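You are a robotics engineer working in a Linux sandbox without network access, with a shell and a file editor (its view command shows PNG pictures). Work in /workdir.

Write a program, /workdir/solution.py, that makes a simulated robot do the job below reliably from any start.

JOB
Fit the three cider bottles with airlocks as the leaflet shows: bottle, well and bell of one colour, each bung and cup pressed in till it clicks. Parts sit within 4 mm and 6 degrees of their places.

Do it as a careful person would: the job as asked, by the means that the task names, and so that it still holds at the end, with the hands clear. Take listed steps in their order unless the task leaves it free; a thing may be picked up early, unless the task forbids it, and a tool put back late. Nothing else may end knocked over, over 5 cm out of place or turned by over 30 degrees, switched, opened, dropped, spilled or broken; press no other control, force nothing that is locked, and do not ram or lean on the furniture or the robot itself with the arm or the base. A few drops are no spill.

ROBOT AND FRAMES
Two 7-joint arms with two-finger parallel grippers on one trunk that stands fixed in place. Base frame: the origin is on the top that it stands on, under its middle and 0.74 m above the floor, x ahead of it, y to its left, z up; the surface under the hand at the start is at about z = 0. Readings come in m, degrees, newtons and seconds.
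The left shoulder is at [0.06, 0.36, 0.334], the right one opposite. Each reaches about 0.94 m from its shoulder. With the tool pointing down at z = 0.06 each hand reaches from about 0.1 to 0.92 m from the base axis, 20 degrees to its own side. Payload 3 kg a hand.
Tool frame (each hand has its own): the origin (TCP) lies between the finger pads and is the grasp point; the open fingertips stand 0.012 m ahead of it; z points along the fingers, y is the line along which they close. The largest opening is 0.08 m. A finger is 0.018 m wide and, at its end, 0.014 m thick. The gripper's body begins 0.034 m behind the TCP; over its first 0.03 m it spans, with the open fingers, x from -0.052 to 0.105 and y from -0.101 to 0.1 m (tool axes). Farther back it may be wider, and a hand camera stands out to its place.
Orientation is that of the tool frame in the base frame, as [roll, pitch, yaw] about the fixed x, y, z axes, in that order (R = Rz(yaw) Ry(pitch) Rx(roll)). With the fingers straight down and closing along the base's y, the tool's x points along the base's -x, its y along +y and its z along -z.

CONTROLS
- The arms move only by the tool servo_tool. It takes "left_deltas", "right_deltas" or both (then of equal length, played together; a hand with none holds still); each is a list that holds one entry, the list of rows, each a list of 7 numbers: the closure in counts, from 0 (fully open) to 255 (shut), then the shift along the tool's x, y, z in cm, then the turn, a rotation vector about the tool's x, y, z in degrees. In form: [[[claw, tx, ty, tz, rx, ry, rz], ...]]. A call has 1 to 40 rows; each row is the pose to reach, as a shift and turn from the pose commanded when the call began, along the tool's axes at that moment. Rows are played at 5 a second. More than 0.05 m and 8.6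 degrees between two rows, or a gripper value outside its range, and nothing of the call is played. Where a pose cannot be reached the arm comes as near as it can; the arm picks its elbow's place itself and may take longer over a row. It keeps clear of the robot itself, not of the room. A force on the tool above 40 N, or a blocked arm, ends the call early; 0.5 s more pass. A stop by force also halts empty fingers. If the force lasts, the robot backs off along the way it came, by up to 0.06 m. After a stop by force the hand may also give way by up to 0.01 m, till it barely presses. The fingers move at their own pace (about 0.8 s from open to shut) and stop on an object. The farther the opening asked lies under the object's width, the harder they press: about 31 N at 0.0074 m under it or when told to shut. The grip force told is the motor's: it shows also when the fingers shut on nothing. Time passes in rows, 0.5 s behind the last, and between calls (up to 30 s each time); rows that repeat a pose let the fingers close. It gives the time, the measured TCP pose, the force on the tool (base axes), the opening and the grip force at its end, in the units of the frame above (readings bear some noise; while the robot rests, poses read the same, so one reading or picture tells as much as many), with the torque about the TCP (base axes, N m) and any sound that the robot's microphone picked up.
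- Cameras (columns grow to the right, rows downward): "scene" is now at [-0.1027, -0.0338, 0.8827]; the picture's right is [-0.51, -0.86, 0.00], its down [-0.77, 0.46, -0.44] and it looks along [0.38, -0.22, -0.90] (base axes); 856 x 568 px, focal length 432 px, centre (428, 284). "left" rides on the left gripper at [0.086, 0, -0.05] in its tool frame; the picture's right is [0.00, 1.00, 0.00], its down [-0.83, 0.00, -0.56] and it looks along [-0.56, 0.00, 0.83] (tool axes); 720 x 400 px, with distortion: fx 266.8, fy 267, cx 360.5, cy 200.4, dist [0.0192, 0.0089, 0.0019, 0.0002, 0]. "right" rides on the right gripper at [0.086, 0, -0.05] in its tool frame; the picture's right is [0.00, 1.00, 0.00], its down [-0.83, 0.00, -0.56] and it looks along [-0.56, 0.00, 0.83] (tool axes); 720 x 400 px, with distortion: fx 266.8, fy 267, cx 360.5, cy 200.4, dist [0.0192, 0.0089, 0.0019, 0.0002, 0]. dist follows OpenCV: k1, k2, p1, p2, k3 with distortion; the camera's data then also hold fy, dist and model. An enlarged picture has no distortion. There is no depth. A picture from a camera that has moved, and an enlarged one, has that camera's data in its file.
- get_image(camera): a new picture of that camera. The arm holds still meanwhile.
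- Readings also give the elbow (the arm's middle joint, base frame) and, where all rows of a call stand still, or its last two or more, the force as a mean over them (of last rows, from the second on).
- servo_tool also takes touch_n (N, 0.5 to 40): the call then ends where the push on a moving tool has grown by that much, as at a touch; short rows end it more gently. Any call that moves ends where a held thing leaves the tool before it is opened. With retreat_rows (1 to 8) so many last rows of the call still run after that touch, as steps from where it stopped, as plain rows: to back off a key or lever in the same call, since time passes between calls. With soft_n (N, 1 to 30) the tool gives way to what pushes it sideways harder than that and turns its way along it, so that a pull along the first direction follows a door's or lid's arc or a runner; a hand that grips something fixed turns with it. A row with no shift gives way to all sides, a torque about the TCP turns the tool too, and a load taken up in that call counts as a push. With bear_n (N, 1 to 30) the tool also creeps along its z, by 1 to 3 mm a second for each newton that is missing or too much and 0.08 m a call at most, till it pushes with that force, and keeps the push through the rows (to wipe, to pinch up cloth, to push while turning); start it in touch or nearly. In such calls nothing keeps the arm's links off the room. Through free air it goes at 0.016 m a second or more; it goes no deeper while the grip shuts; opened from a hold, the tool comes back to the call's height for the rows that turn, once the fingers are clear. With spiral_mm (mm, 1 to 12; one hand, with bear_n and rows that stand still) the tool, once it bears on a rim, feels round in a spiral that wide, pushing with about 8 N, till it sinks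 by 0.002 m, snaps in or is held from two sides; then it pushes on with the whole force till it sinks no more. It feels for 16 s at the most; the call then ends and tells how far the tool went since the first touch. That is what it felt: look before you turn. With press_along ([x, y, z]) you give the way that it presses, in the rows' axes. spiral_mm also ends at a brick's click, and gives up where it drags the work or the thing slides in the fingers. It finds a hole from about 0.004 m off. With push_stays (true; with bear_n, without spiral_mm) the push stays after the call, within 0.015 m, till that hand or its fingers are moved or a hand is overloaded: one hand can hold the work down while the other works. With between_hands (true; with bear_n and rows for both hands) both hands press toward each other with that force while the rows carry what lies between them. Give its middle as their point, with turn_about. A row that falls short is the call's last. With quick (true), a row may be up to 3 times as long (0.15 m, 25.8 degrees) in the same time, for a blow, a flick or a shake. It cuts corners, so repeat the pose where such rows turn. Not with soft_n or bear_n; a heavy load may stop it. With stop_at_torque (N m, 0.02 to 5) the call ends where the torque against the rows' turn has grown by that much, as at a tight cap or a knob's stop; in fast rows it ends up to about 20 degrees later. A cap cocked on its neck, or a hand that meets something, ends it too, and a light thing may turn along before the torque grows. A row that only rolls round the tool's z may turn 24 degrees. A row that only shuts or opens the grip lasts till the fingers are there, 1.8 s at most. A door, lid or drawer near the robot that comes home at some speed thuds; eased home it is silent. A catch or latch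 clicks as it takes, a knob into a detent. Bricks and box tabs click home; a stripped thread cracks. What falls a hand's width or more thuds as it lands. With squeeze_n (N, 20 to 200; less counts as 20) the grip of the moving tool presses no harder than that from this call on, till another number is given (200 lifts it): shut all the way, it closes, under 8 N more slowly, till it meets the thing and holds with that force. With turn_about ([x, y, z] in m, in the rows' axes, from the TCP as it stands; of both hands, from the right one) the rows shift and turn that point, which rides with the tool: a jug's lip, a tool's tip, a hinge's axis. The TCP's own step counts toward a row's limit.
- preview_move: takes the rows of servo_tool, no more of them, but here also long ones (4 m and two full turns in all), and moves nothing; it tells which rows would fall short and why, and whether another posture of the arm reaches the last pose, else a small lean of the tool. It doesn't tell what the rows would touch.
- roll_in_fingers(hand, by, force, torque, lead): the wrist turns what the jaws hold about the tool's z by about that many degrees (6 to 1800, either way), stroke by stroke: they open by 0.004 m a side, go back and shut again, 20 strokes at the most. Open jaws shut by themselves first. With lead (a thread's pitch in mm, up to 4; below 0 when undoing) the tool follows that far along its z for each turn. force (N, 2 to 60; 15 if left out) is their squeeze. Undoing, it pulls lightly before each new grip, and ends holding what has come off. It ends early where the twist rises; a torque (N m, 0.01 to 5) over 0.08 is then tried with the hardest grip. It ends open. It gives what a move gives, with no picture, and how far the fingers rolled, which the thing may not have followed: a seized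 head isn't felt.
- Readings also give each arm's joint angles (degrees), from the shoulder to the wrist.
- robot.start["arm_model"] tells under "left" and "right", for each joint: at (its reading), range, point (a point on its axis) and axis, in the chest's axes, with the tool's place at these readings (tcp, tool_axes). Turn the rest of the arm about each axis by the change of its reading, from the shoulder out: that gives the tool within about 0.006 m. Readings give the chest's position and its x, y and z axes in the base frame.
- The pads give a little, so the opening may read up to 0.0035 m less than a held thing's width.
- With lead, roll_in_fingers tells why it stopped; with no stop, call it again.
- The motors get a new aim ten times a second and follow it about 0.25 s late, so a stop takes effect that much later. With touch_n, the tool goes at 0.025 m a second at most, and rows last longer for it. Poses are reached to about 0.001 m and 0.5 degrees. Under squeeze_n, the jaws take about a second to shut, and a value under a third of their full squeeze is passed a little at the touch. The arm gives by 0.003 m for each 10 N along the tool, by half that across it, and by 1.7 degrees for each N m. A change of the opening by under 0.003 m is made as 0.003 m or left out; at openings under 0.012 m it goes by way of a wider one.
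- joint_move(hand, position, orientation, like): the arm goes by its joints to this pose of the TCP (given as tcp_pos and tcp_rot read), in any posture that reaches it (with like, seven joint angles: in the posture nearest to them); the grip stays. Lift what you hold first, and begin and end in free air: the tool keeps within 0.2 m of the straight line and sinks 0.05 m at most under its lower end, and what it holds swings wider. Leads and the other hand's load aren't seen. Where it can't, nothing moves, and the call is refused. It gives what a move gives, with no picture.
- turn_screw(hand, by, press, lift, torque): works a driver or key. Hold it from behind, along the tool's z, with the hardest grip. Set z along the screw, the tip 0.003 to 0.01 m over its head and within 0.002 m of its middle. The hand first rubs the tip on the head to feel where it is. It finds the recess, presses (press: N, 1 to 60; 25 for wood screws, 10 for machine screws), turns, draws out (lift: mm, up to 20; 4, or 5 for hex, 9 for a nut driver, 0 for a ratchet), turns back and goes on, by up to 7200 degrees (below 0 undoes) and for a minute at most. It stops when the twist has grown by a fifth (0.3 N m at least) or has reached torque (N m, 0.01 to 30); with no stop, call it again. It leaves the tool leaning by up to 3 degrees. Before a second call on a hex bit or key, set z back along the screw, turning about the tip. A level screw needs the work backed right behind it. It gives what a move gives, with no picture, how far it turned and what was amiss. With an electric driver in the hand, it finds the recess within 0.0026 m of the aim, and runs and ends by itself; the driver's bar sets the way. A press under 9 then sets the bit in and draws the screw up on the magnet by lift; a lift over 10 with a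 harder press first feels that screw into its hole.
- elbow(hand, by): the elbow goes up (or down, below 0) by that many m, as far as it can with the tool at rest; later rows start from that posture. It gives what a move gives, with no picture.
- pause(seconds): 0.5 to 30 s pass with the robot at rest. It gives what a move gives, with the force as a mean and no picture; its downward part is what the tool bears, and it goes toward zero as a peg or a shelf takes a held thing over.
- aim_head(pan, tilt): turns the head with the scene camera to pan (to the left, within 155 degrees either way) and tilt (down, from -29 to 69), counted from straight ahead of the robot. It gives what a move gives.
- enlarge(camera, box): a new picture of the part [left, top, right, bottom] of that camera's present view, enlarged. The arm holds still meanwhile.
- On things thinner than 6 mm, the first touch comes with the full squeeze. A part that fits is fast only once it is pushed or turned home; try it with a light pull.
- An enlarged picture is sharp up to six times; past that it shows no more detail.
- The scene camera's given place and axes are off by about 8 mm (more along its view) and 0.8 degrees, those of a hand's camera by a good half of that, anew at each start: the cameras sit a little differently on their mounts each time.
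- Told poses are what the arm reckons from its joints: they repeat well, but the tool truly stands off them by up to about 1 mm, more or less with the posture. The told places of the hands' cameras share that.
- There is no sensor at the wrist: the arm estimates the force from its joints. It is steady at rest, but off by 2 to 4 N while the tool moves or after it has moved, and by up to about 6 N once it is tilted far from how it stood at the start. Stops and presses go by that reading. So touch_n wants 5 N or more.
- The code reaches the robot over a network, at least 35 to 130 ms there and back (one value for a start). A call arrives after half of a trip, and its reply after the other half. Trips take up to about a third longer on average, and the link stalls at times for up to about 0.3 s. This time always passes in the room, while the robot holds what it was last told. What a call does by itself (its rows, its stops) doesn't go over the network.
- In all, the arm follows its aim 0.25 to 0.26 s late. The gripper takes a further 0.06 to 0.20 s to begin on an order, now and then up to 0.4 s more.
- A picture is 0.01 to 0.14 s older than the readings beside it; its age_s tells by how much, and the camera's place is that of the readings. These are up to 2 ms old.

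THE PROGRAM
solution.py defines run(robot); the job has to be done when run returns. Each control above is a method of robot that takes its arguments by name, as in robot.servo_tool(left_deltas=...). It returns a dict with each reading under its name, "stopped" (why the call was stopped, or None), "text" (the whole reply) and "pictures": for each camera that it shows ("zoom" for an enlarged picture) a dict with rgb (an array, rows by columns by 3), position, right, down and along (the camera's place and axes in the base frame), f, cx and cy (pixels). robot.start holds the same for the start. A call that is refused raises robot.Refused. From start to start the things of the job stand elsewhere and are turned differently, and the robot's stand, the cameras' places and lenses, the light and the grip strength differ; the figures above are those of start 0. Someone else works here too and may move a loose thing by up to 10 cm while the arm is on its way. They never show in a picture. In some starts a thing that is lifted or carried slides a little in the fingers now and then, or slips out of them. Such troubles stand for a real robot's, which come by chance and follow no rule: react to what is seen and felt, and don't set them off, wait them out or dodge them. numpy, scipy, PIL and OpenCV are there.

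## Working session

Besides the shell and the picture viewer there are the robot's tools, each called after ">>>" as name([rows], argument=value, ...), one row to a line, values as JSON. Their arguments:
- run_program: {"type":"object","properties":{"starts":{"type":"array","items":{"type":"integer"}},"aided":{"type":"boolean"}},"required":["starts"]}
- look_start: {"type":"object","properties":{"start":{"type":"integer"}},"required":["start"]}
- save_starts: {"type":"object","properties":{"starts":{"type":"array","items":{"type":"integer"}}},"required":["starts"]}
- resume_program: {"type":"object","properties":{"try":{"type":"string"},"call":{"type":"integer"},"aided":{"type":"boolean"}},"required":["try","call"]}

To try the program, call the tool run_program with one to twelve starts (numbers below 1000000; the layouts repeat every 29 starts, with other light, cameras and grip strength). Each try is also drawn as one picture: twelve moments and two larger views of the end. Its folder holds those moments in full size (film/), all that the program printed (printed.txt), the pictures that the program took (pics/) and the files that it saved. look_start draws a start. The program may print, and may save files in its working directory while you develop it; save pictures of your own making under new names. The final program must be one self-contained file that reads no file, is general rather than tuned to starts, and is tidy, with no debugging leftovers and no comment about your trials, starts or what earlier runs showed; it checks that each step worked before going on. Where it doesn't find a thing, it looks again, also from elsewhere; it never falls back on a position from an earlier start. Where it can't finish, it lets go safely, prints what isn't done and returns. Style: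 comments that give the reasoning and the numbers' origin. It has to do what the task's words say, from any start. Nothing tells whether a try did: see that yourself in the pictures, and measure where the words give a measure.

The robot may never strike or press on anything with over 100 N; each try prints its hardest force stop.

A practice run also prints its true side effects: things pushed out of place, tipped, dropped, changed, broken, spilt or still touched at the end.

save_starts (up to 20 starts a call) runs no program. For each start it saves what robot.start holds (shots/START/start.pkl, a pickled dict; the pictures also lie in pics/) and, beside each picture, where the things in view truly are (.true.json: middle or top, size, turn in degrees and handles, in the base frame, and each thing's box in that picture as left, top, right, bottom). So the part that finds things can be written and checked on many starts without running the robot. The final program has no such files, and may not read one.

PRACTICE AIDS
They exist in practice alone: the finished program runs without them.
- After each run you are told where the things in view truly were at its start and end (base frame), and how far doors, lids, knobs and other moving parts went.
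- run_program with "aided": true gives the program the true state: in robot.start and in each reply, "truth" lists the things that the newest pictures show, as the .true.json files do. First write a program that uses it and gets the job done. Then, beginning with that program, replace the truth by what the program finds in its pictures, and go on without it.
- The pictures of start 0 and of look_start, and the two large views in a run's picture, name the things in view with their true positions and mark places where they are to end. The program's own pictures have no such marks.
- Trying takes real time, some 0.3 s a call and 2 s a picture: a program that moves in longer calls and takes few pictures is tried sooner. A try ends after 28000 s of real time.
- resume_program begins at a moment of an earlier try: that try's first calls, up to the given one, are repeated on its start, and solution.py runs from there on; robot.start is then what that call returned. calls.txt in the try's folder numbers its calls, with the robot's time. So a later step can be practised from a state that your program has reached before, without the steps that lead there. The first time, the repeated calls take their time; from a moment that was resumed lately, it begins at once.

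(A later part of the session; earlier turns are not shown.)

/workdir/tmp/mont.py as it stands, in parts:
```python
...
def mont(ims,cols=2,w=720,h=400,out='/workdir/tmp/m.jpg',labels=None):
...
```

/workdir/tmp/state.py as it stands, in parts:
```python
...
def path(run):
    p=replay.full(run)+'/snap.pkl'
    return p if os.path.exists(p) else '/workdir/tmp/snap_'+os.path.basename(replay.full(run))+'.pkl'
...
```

```bash
cd /workdir; ls runs/038_start415 runs/038_start415/film; ls runs/038_start415/pics | wc -l; awk 'NR>600 && NR<800' runs/038_start415/calls.txt | awk '{printf "%s:%s:%s ", $1,$2,substr($4,1,1)}' | fold -w 200
```

```text
runs/038_start415:
calls.txt
film
film.png
pics
printed.txt
solution.py

runs/038_start415/film:
00_0s.png
01_46s.png
02_135s.png
03_212s.png
04_330s.png
05_519s.png
06_789s.png
07_985s.png
08_1213s.png
09_1493s.png
10_1932s.png
11_2333s.png
1096
601:774.1:j 602:775.2:j 603:777.0:s 604:778.3:j 605:780.1:j 606:781.2:j 607:783.1:j 608:784.2:j 609:785.5:j 610:787.3:j 611:788.4:j 612:789.4:j 613:790.5:j 614:791.5:j 615:793.3:j 616:794.4:j 617:794.
5:e 618:795.0:p 619:799.5:s 620:799.6:e 621:799.9:p 622:803.0:s 623:803.1:e 624:804.5:s 625:806.4:s 626:806.5:e 627:808.4:j 628:809.8:j 629:811.1:j 630:812.4:j 631:813.6:j 632:815.6:j 633:816.8:j 634:
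817.0:e 635:817.3:p 636:819.4:s 637:819.5:e 638:819.9:p 639:820.9:s 640:822.4:s 641:836.6:s 642:837.8:s 643:839.0:s 644:839.9:j 645:840.0:e 646:840.5:p 647:842.9:s 648:843.0:e 649:843.4:p 650:844.4:s 
651:845.9:s 652:853.2:s 653:854.3:s 654:855.1:s 655:856.0:s 656:856.8:s 657:857.6:s 658:858.4:s 659:859.9:s 660:860.9:j 661:861.0:e 662:861.5:p 663:863.5:s 664:863.6:e 665:864.1:p 666:865.1:s 667:868.
3:s 668:869.1:s 669:870.0:s 670:870.8:s 671:871.6:s 672:888.4:s 673:889.5:s 674:890.3:s 675:891.1:s 676:892.0:s 677:893.5:j 678:895.0:j 679:896.3:j 680:897.6:j 681:898.8:j 682:898.9:e 683:899.1:e 684:
900.9:j 685:902.3:j 686:903.5:j 687:904.8:j 688:904.9:e 689:905.0:e 690:906.9:j 691:908.1:j 692:909.4:j 693:910.6:j 694:911.9:j 695:912.0:e 696:912.1:e 697:914.0:j 698:915.2:j 699:916.4:j 700:916.5:e 
701:916.6:e 702:917.9:j 703:919.1:j 704:920.5:j 705:920.6:e 706:920.7:e 707:923.7:j 708:924.7:j 709:924.9:e 710:925.0:e 711:927.0:j 712:928.2:j 713:929.7:j 714:929.8:e 715:929.9:e 716:932.2:j 717:934.
1:j 718:935.2:j 719:935.3:e 720:935.5:e 721:936.7:j 722:937.9:j 723:939.0:j 724:939.1:e 725:939.3:e 726:941.6:j 727:942.8:j 728:944.0:j 729:944.1:e 730:944.3:e 731:945.6:j 732:946.8:j 733:948.1:j 734:
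948.2:e 735:948.3:e 736:950.7:j 737:952.1:j 738:953.3:j 739:954.5:j 740:954.6:e 741:954.8:e 742:956.0:j 743:957.1:j 744:957.2:e 745:957.4:e 746:960.3:j 747:961.4:j 748:962.7:j 749:964.0:j 750:965.4:j 
751:967.2:j 752:968.4:j 753:969.7:j 754:970.9:j 755:972.1:j 756:973.3:j 757:973.4:e 758:973.5:e 759:974.8:j 760:976.0:j 761:977.1:j 762:977.3:e 763:977.4:e 764:979.2:j 765:980.4:j 766:981.7:j 767:983.
0:j 768:984.2:j 769:985.5:j 770:986.7:j 771:986.8:e 772:987.0:e 773:988.3:j 774:989.5:j 775:990.7:j 776:992.0:j 777:992.1:e 778:992.2:e 779:994.0:j 780:995.2:j 781:996.6:j 782:998.0:j 783:1000.1:j 784
:1001.3:j 785:1002.6:j 786:1002.8:e 787:1002.9:e 788:1005.0:j 789:1007.1:j 790:1007.2:e 791:1007.3:e 792:1010.8:j 793:1012.1:j 794:1013.4:j 795:1015.5:j 796:1016.8:j 797:1018.1:j 798:1019.4:j 799:1019
.5:e 
```

View /workdir/runs/038_start415/film.png

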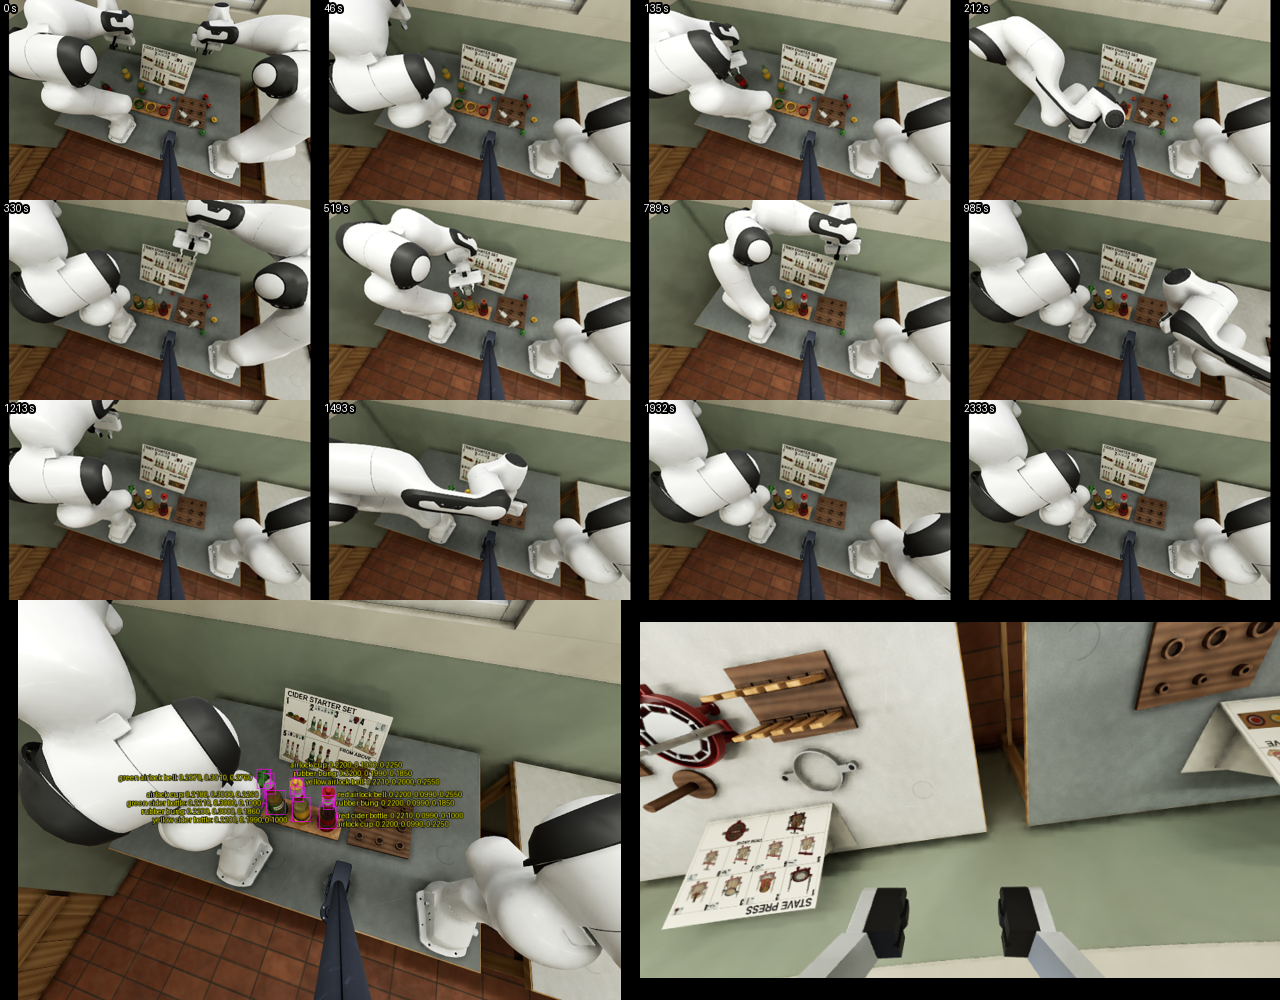

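```bash
cd /workdir/tmp; cat > u3.py <<'E'
"""u3.py RUN calls.. : pictures of those enlarge calls, from calls.txt"""
import sys,glob,os,cv2,mont
d='/workdir/runs/'+sys.argv[1]
files=sorted(glob.glob(d+'/pics/*.png'),key=lambda f:int(os.path.basename(f).split('_')[0]))
zoom=[f for f in files if 'zoom' in f]; calls=[int(l.split()[0]) for l in open(d+'/calls.txt') if l.split()[-1]=='enlarge']
print(len(zoom),len(calls)); m=dict(zip(calls,zoom)); out=[int(a) for a in sys.argv[2:]]
mont.mont([cv2.imread(m[n]) for n in out],3 if len(out)>4 else 2,*((480,267) if len(out)>4 else (640,356)),labels=out)
E
python u3.py 038_start415 626 634 637 645 648 661 664 682 683
```

```text
545 545
```

View /workdir/tmp/m.jpg

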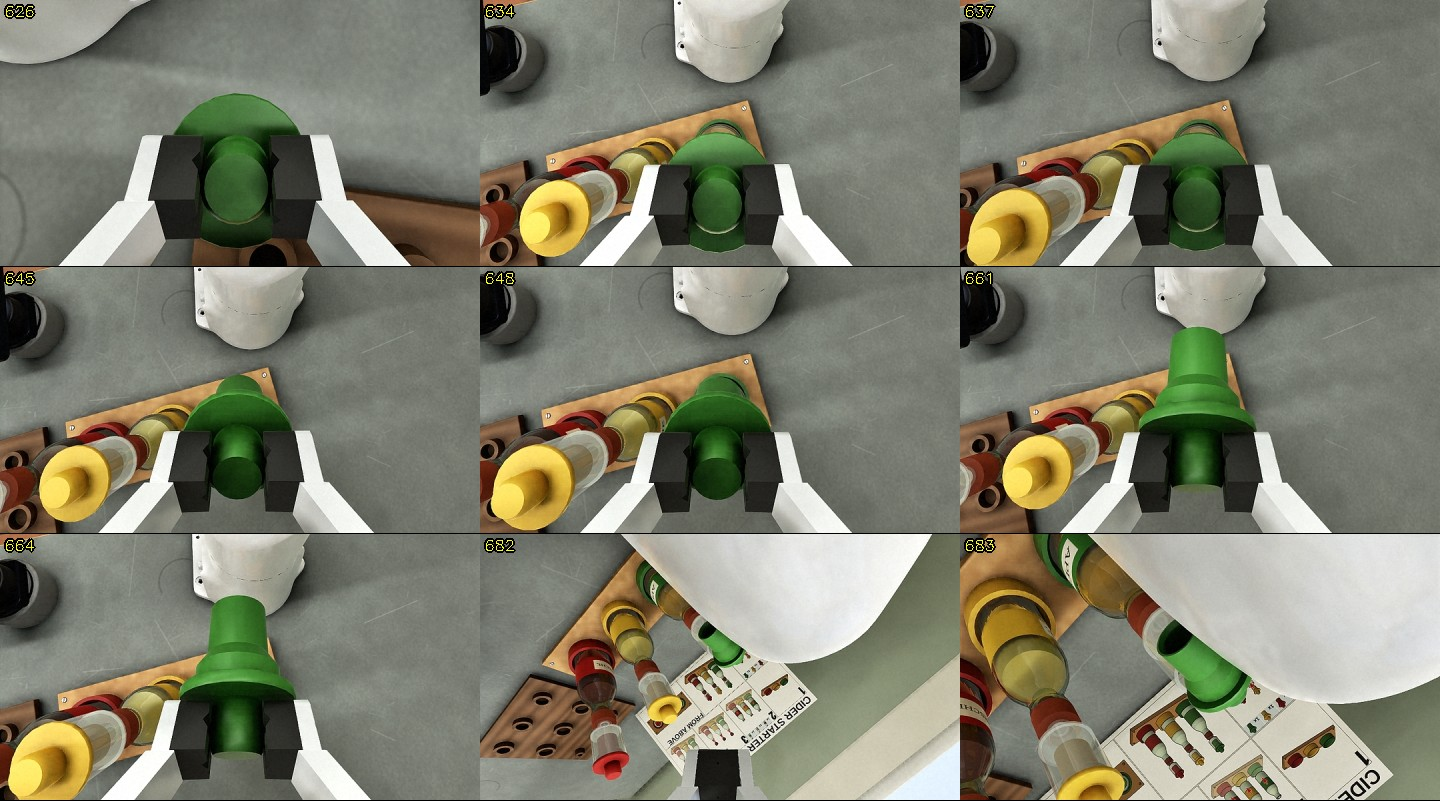

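```bash
cd /workdir; cmp solution.py tmp/final_037.py && echo same; wc solution.py; ls; ls src; ls -d runs/* 2>/dev/null | tail -20
```

```text
same
  2471  17869 134445 solution.py
build.sh
final.sh
pics
runs
shots
solution.py
src
start0
tmp
a_head.py
b_kin.py
c_things.py
d_grasp.py
d_plan.py
dev_drop.py
dev_main.py
dev_rec.py
dev_resume.py
dev_snap.py
e_search.py
e_vision.py
f_robot.py
g_job.py
h_main.py
p1.py
p10.py
p11.py
p12.py
p13.py
p2.py
p3.py
p4.py
p5.py
p6.py
p7.py
p8.py
p9.py
probe_util.py
runs/035_start344
runs/035_start349
runs/035_start359
runs/036_start349
runs/037_start400
runs/037_start401
runs/037_start402
runs/037_start403
runs/037_start404
runs/037_start405
runs/037_start406
runs/037_start407
runs/038_start408
runs/038_start409
runs/038_start410
runs/038_start411
runs/038_start412
runs/038_start413
runs/038_start414
runs/038_start415
```

```bash
cd /workdir; grep -n -i -E "open\(|np\.load|pickle|imwrite|savez|truth|trial|earlier run|start [0-9]|debug|TODO|dev_" solution.py | head -20; echo ---; sed -n 1,140p solution.py
```

```text
---
"""Fits three cider bottles with airlocks in the leaflet's order: each bottle into the well of its colour, a bung
into each neck, a cup into each bung, and each bell into the cup on the bottle of its colour.

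The hand cameras find all things by drawing the outlines of their shapes onto the edges in the pictures. For each
move, grasps and arm postures are weighed by the room that they leave, and the arms are routed round what is known.
A part is looked at again on the way in, in the fingers, over its seat and once it is let go. Bungs and cups are
pressed till their click is heard. What has been moved or has slipped is looked for, and the plan is made anew.

Poses are 4 x 4 matrices in the base frame; lengths are in m and angles in degrees, unless a comment says otherwise.
"""
import contextlib
import copy
import functools
import heapq
import itertools
import math
import re
from collections import namedtuple

import cv2
import numpy as np
from scipy.optimize import least_squares
from scipy.sparse.csgraph import dijkstra
from scipy.spatial.distance import cdist
from scipy.spatial.transform import Rotation

UP = np.array([0.0, 0.0, 1.0])
SIDES = ("left", "right")


def unit(v):
    v = np.asarray(v, float)
    return v / np.maximum(np.linalg.norm(v, axis=-1, keepdims=True), 1e-12)


def turn(axis, degrees):
    return Rotation.from_rotvec(unit(axis) * math.radians(degrees)).as_matrix()


def angle_between(a, b):
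    return math.degrees(math.acos(np.clip(unit(a) @ unit(b), -1, 1)))


def pose(R, p):
    T = np.zeros(np.broadcast_shapes(np.shape(R)[:-2], np.shape(p)[:-1]) + (4, 4))
    T[..., :3, :3], T[..., :3, 3], T[..., 3, 3] = R, p, 1
    return T


def shifted(T, d):
    """The pose T moved by d along the base axes."""
    return pose(T[..., :3, :3], T[..., :3, 3] + d)


def apply(T, points):
    return np.asarray(points) @ T[:3, :3].T + T[:3, 3]


def across(axis):
    """Two unit vectors square to the axis and to each other."""
    u = unit(np.cross(axis, UP if abs(axis[2]) < 0.9 else [1.0, 0, 0]))
    return u, np.cross(axis, u)


def pointing(axis):
    """A rotation that takes z to the axis."""
    return np.stack([*across(axis), axis], 1)


# ---------------------------------------------------------------- kinematics
# Link table (modified Denavit-Hartenberg: a, d, twist) as read off robot.start["arm_model"].
LINKS = [(0, 0.334, 0), (0, 0, -90), (0, 0.316, 90), (0.0825, 0, 90),
         (-0.0825, 0.384, -90), (0, 0, 90), (0.088, 0.207, 90)]
BASE = {"left": np.array([0.06, 0.36, 0.0]), "right": np.array([0.06, -0.36, 0.0])}
# Table angle = sign * reading + offset; the left arm counts its rolling joints the other way round.
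SIGN = {"left": np.array([-1, 1, -1, -1, -1, -1, -1]), "right": np.array([1, 1, 1, -1, 1, -1, 1])}
OFFSET = np.array([0, 0, 0, 0, 0, 180, 180])
Q_LOW = np.array([-164, -99, -164, 6, -164, -33, -209.0])
Q_HIGH = np.array([164, 99, 164, 174, 164, 179, 119.0])


def link(i, theta):
    a, d, twist = LINKS[i]
    ca, sa = round(math.cos(math.radians(twist))), round(math.sin(math.radians(twist)))
    c, s = np.cos(theta), np.sin(theta)
    T = np.zeros(np.shape(theta) + (4, 4))
    T[..., 0, 0], T[..., 0, 1], T[..., 0, 3] = c, -s, a
    T[..., 1, 0], T[..., 1, 1], T[..., 1, 2], T[..., 1, 3] = s * ca, c * ca, -sa, -sa * d
    T[..., 2, 0], T[..., 2, 1], T[..., 2, 2], T[..., 2, 3] = s * sa, c * sa, ca, ca * d
    T[..., 3, 3] = 1
    return T


def frames(side, q):
    """The seven link frames for joint readings q (..., 7); the last one is the tool's."""
    theta = np.radians(SIGN[side] * np.asarray(q, float) + OFFSET)
    T, out = pose(np.eye(3), BASE[side]), []
    for i in range(7):
        T = T @ link(i, theta[..., i])
        out.append(T)
    return np.stack(out, -3)


def postures(side, T, last):
    """Closed-form inverse kinematics: for tool poses T (..., 4, 4) and readings of the last joint
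    (...), the four postures (..., 4, 7), NaN where there is none within the joints' ranges."""
    t7 = np.radians(SIGN[side][6] * last + OFFSET[6])
    T6 = T @ np.linalg.inv(link(6, t7))
    R6 = T6[..., :3, :3]
    v = np.einsum("...ji,...j->...i", R6, BASE[side] + [0, 0, LINKS[0][1]] - T6[..., :3, 3])
    d3, a, d5 = LINKS[2][1], LINKS[3][0], LINKS[4][1]
    upper, fore = math.hypot(d3, a), math.hypot(d5, a)
    out = []
    with np.errstate(invalid="ignore"):
        # The distance from shoulder to wrist fixes the elbow, ...
        inner = np.arccos((upper ** 2 + fore ** 2 - (v ** 2).sum(-1)) / (2 * upper * fore))
        t4 = inner + math.atan2(d3, a) + math.atan2(d5, a) - 2 * np.pi
        wx = a - a * np.cos(t4) - d3 * np.sin(t4)
        wy = -d5 + a * np.sin(t4) - d3 * np.cos(t4)
        # ... the shoulder's bearing from the wrist fixes joints 5 and 6, and the rest turns the shoulder.
        s5 = np.arcsin(v[..., 2] / wx)
        for t5 in (s5, np.pi - s5):
            t6 = np.arctan2(wy, wx * np.cos(t5)) - np.arctan2(v[..., 1], v[..., 0])
            R = R6 @ np.swapaxes((link(3, t4) @ link(4, t5) @ link(5, t6))[..., :3, :3], -1, -2)
            for k in (1, -1):
                t1 = np.arctan2(k * R[..., 1, 2], k * R[..., 0, 2])
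                t2 = k * np.arccos(np.clip(R[..., 2, 2], -1, 1))
                t3 = np.arctan2(k * R[..., 2, 1], -k * R[..., 2, 0])
                out.append(np.stack(np.broadcast_arrays(t1, t2, t3, t4, t5, t6, t7), -1))
        q = (np.degrees(np.stack(out, -2)) - OFFSET) * SIGN[side]
        q = (q - Q_LOW) % 360 + Q_LOW
        q[~(q <= Q_HIGH).all(-1)] = np.nan
    return q


# ---------------------------------------------------------------- shapes
class Solid:
    """A solid that is given by a plane outline in mm; distances to the outline are kept in a table."""

    def __init__(self, outline, cell):
```

```bash
cd /workdir; ls runs/038_start415 runs/038_start414; for r in runs/037_start40[6-7] runs/038_start4*; do echo "== $r"; cat $r/printed.txt | tail -8; done
```

```text
runs/038_start414:
calls.txt
film
film.png
pics
printed.txt
solution.py

runs/038_start415:
calls.txt
film
film.png
pics
printed.txt
solution.py
== runs/037_start406
Trying anew: the cup is no longer where it was.
All three bottles are fitted with their airlocks.
== runs/037_start407
All three bottles are fitted with their airlocks.
== runs/038_start408
Trying anew: the cup has slipped from the fingers.
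Trying anew: the left arm did not arrive as planned.
Trying anew: the yellow bottle has slipped from the fingers.
Trying anew: the yellow bell has slipped from the fingers.
Trying anew: the yellow bell lies otherwise than planned for.
All three bottles are fitted with their airlocks.
== runs/038_start409
All three bottles are fitted with their airlocks.
== runs/038_start410
Trying anew: the bung lies otherwise than planned for.
Trying anew: the cup does not find its hole.
Trying anew: the cup does not find its hole.
All three bottles are fitted with their airlocks.
== runs/038_start411
All three bottles are fitted with their airlocks.
== runs/038_start412
Trying anew: the green bottle lies otherwise than planned for.
All three bottles are fitted with their airlocks.
== runs/038_start413
All three bottles are fitted with their airlocks.
== runs/038_start414
Trying anew: the cup has slipped from the fingers.
Trying anew: the cup lies otherwise than planned for.
Trying anew: the green bottle lies otherwise than planned for.
Trying anew: the green bell is no longer where it was.
All three bottles are fitted with their airlocks.
== runs/038_start415
Trying anew: a bell is not to be found.
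Trying anew: the green bell is no longer where it was.
Trying anew: the left arm cannot move straight on.
Trying anew: a bell is not to be found.
Trying anew: the green bell is no longer where it was.
Trying anew: a bell is not to be found.
Trying anew: a bell is not to be found.
Not done: bell at the green well.
```

```bash
cd /workdir; for r in runs/037_start40[0-5] runs/038_start415; do echo "== $r"; cat $r/printed.txt; done; for r in runs/037_start4* runs/038_start4*; do cmp -s $r/solution.py solution.py && echo -n "same " || echo -n "DIFF "; done; echo; python3 -m py_compile solution.py && echo compiles
```

```text
== runs/037_start400
Trying anew: the green bell is no longer where it was.
All three bottles are fitted with their airlocks.
== runs/037_start401
Trying anew: the yellow bell lies otherwise than planned for.
All three bottles are fitted with their airlocks.
== runs/037_start402
All three bottles are fitted with their airlocks.
== runs/037_start403
Trying anew: the yellow bottle has slipped from the fingers.
Trying anew: the cup has slipped from the fingers.
All three bottles are fitted with their airlocks.
== runs/037_start404
All three bottles are fitted with their airlocks.
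== runs/037_start405
All three bottles are fitted with their airlocks.
== runs/038_start415
Trying anew: the bung is no longer where it was.
Trying anew: the green bell has slipped from the fingers.
Trying anew: the green bell is no longer where it was.
Trying anew: the left arm cannot move straight on.
Trying anew: a bell is not to be found.
Trying anew: the green bell is no longer where it was.
Trying anew: the left arm cannot move straight on.
Trying anew: a bell is not to be found.
Trying anew: the green bell is no longer where it was.
Trying anew: a bell is not to be found.
Trying anew: a bell is not to be found.
Not done: bell at the green well.
same same same same same same same same same same same same same same same same 
compiles
```

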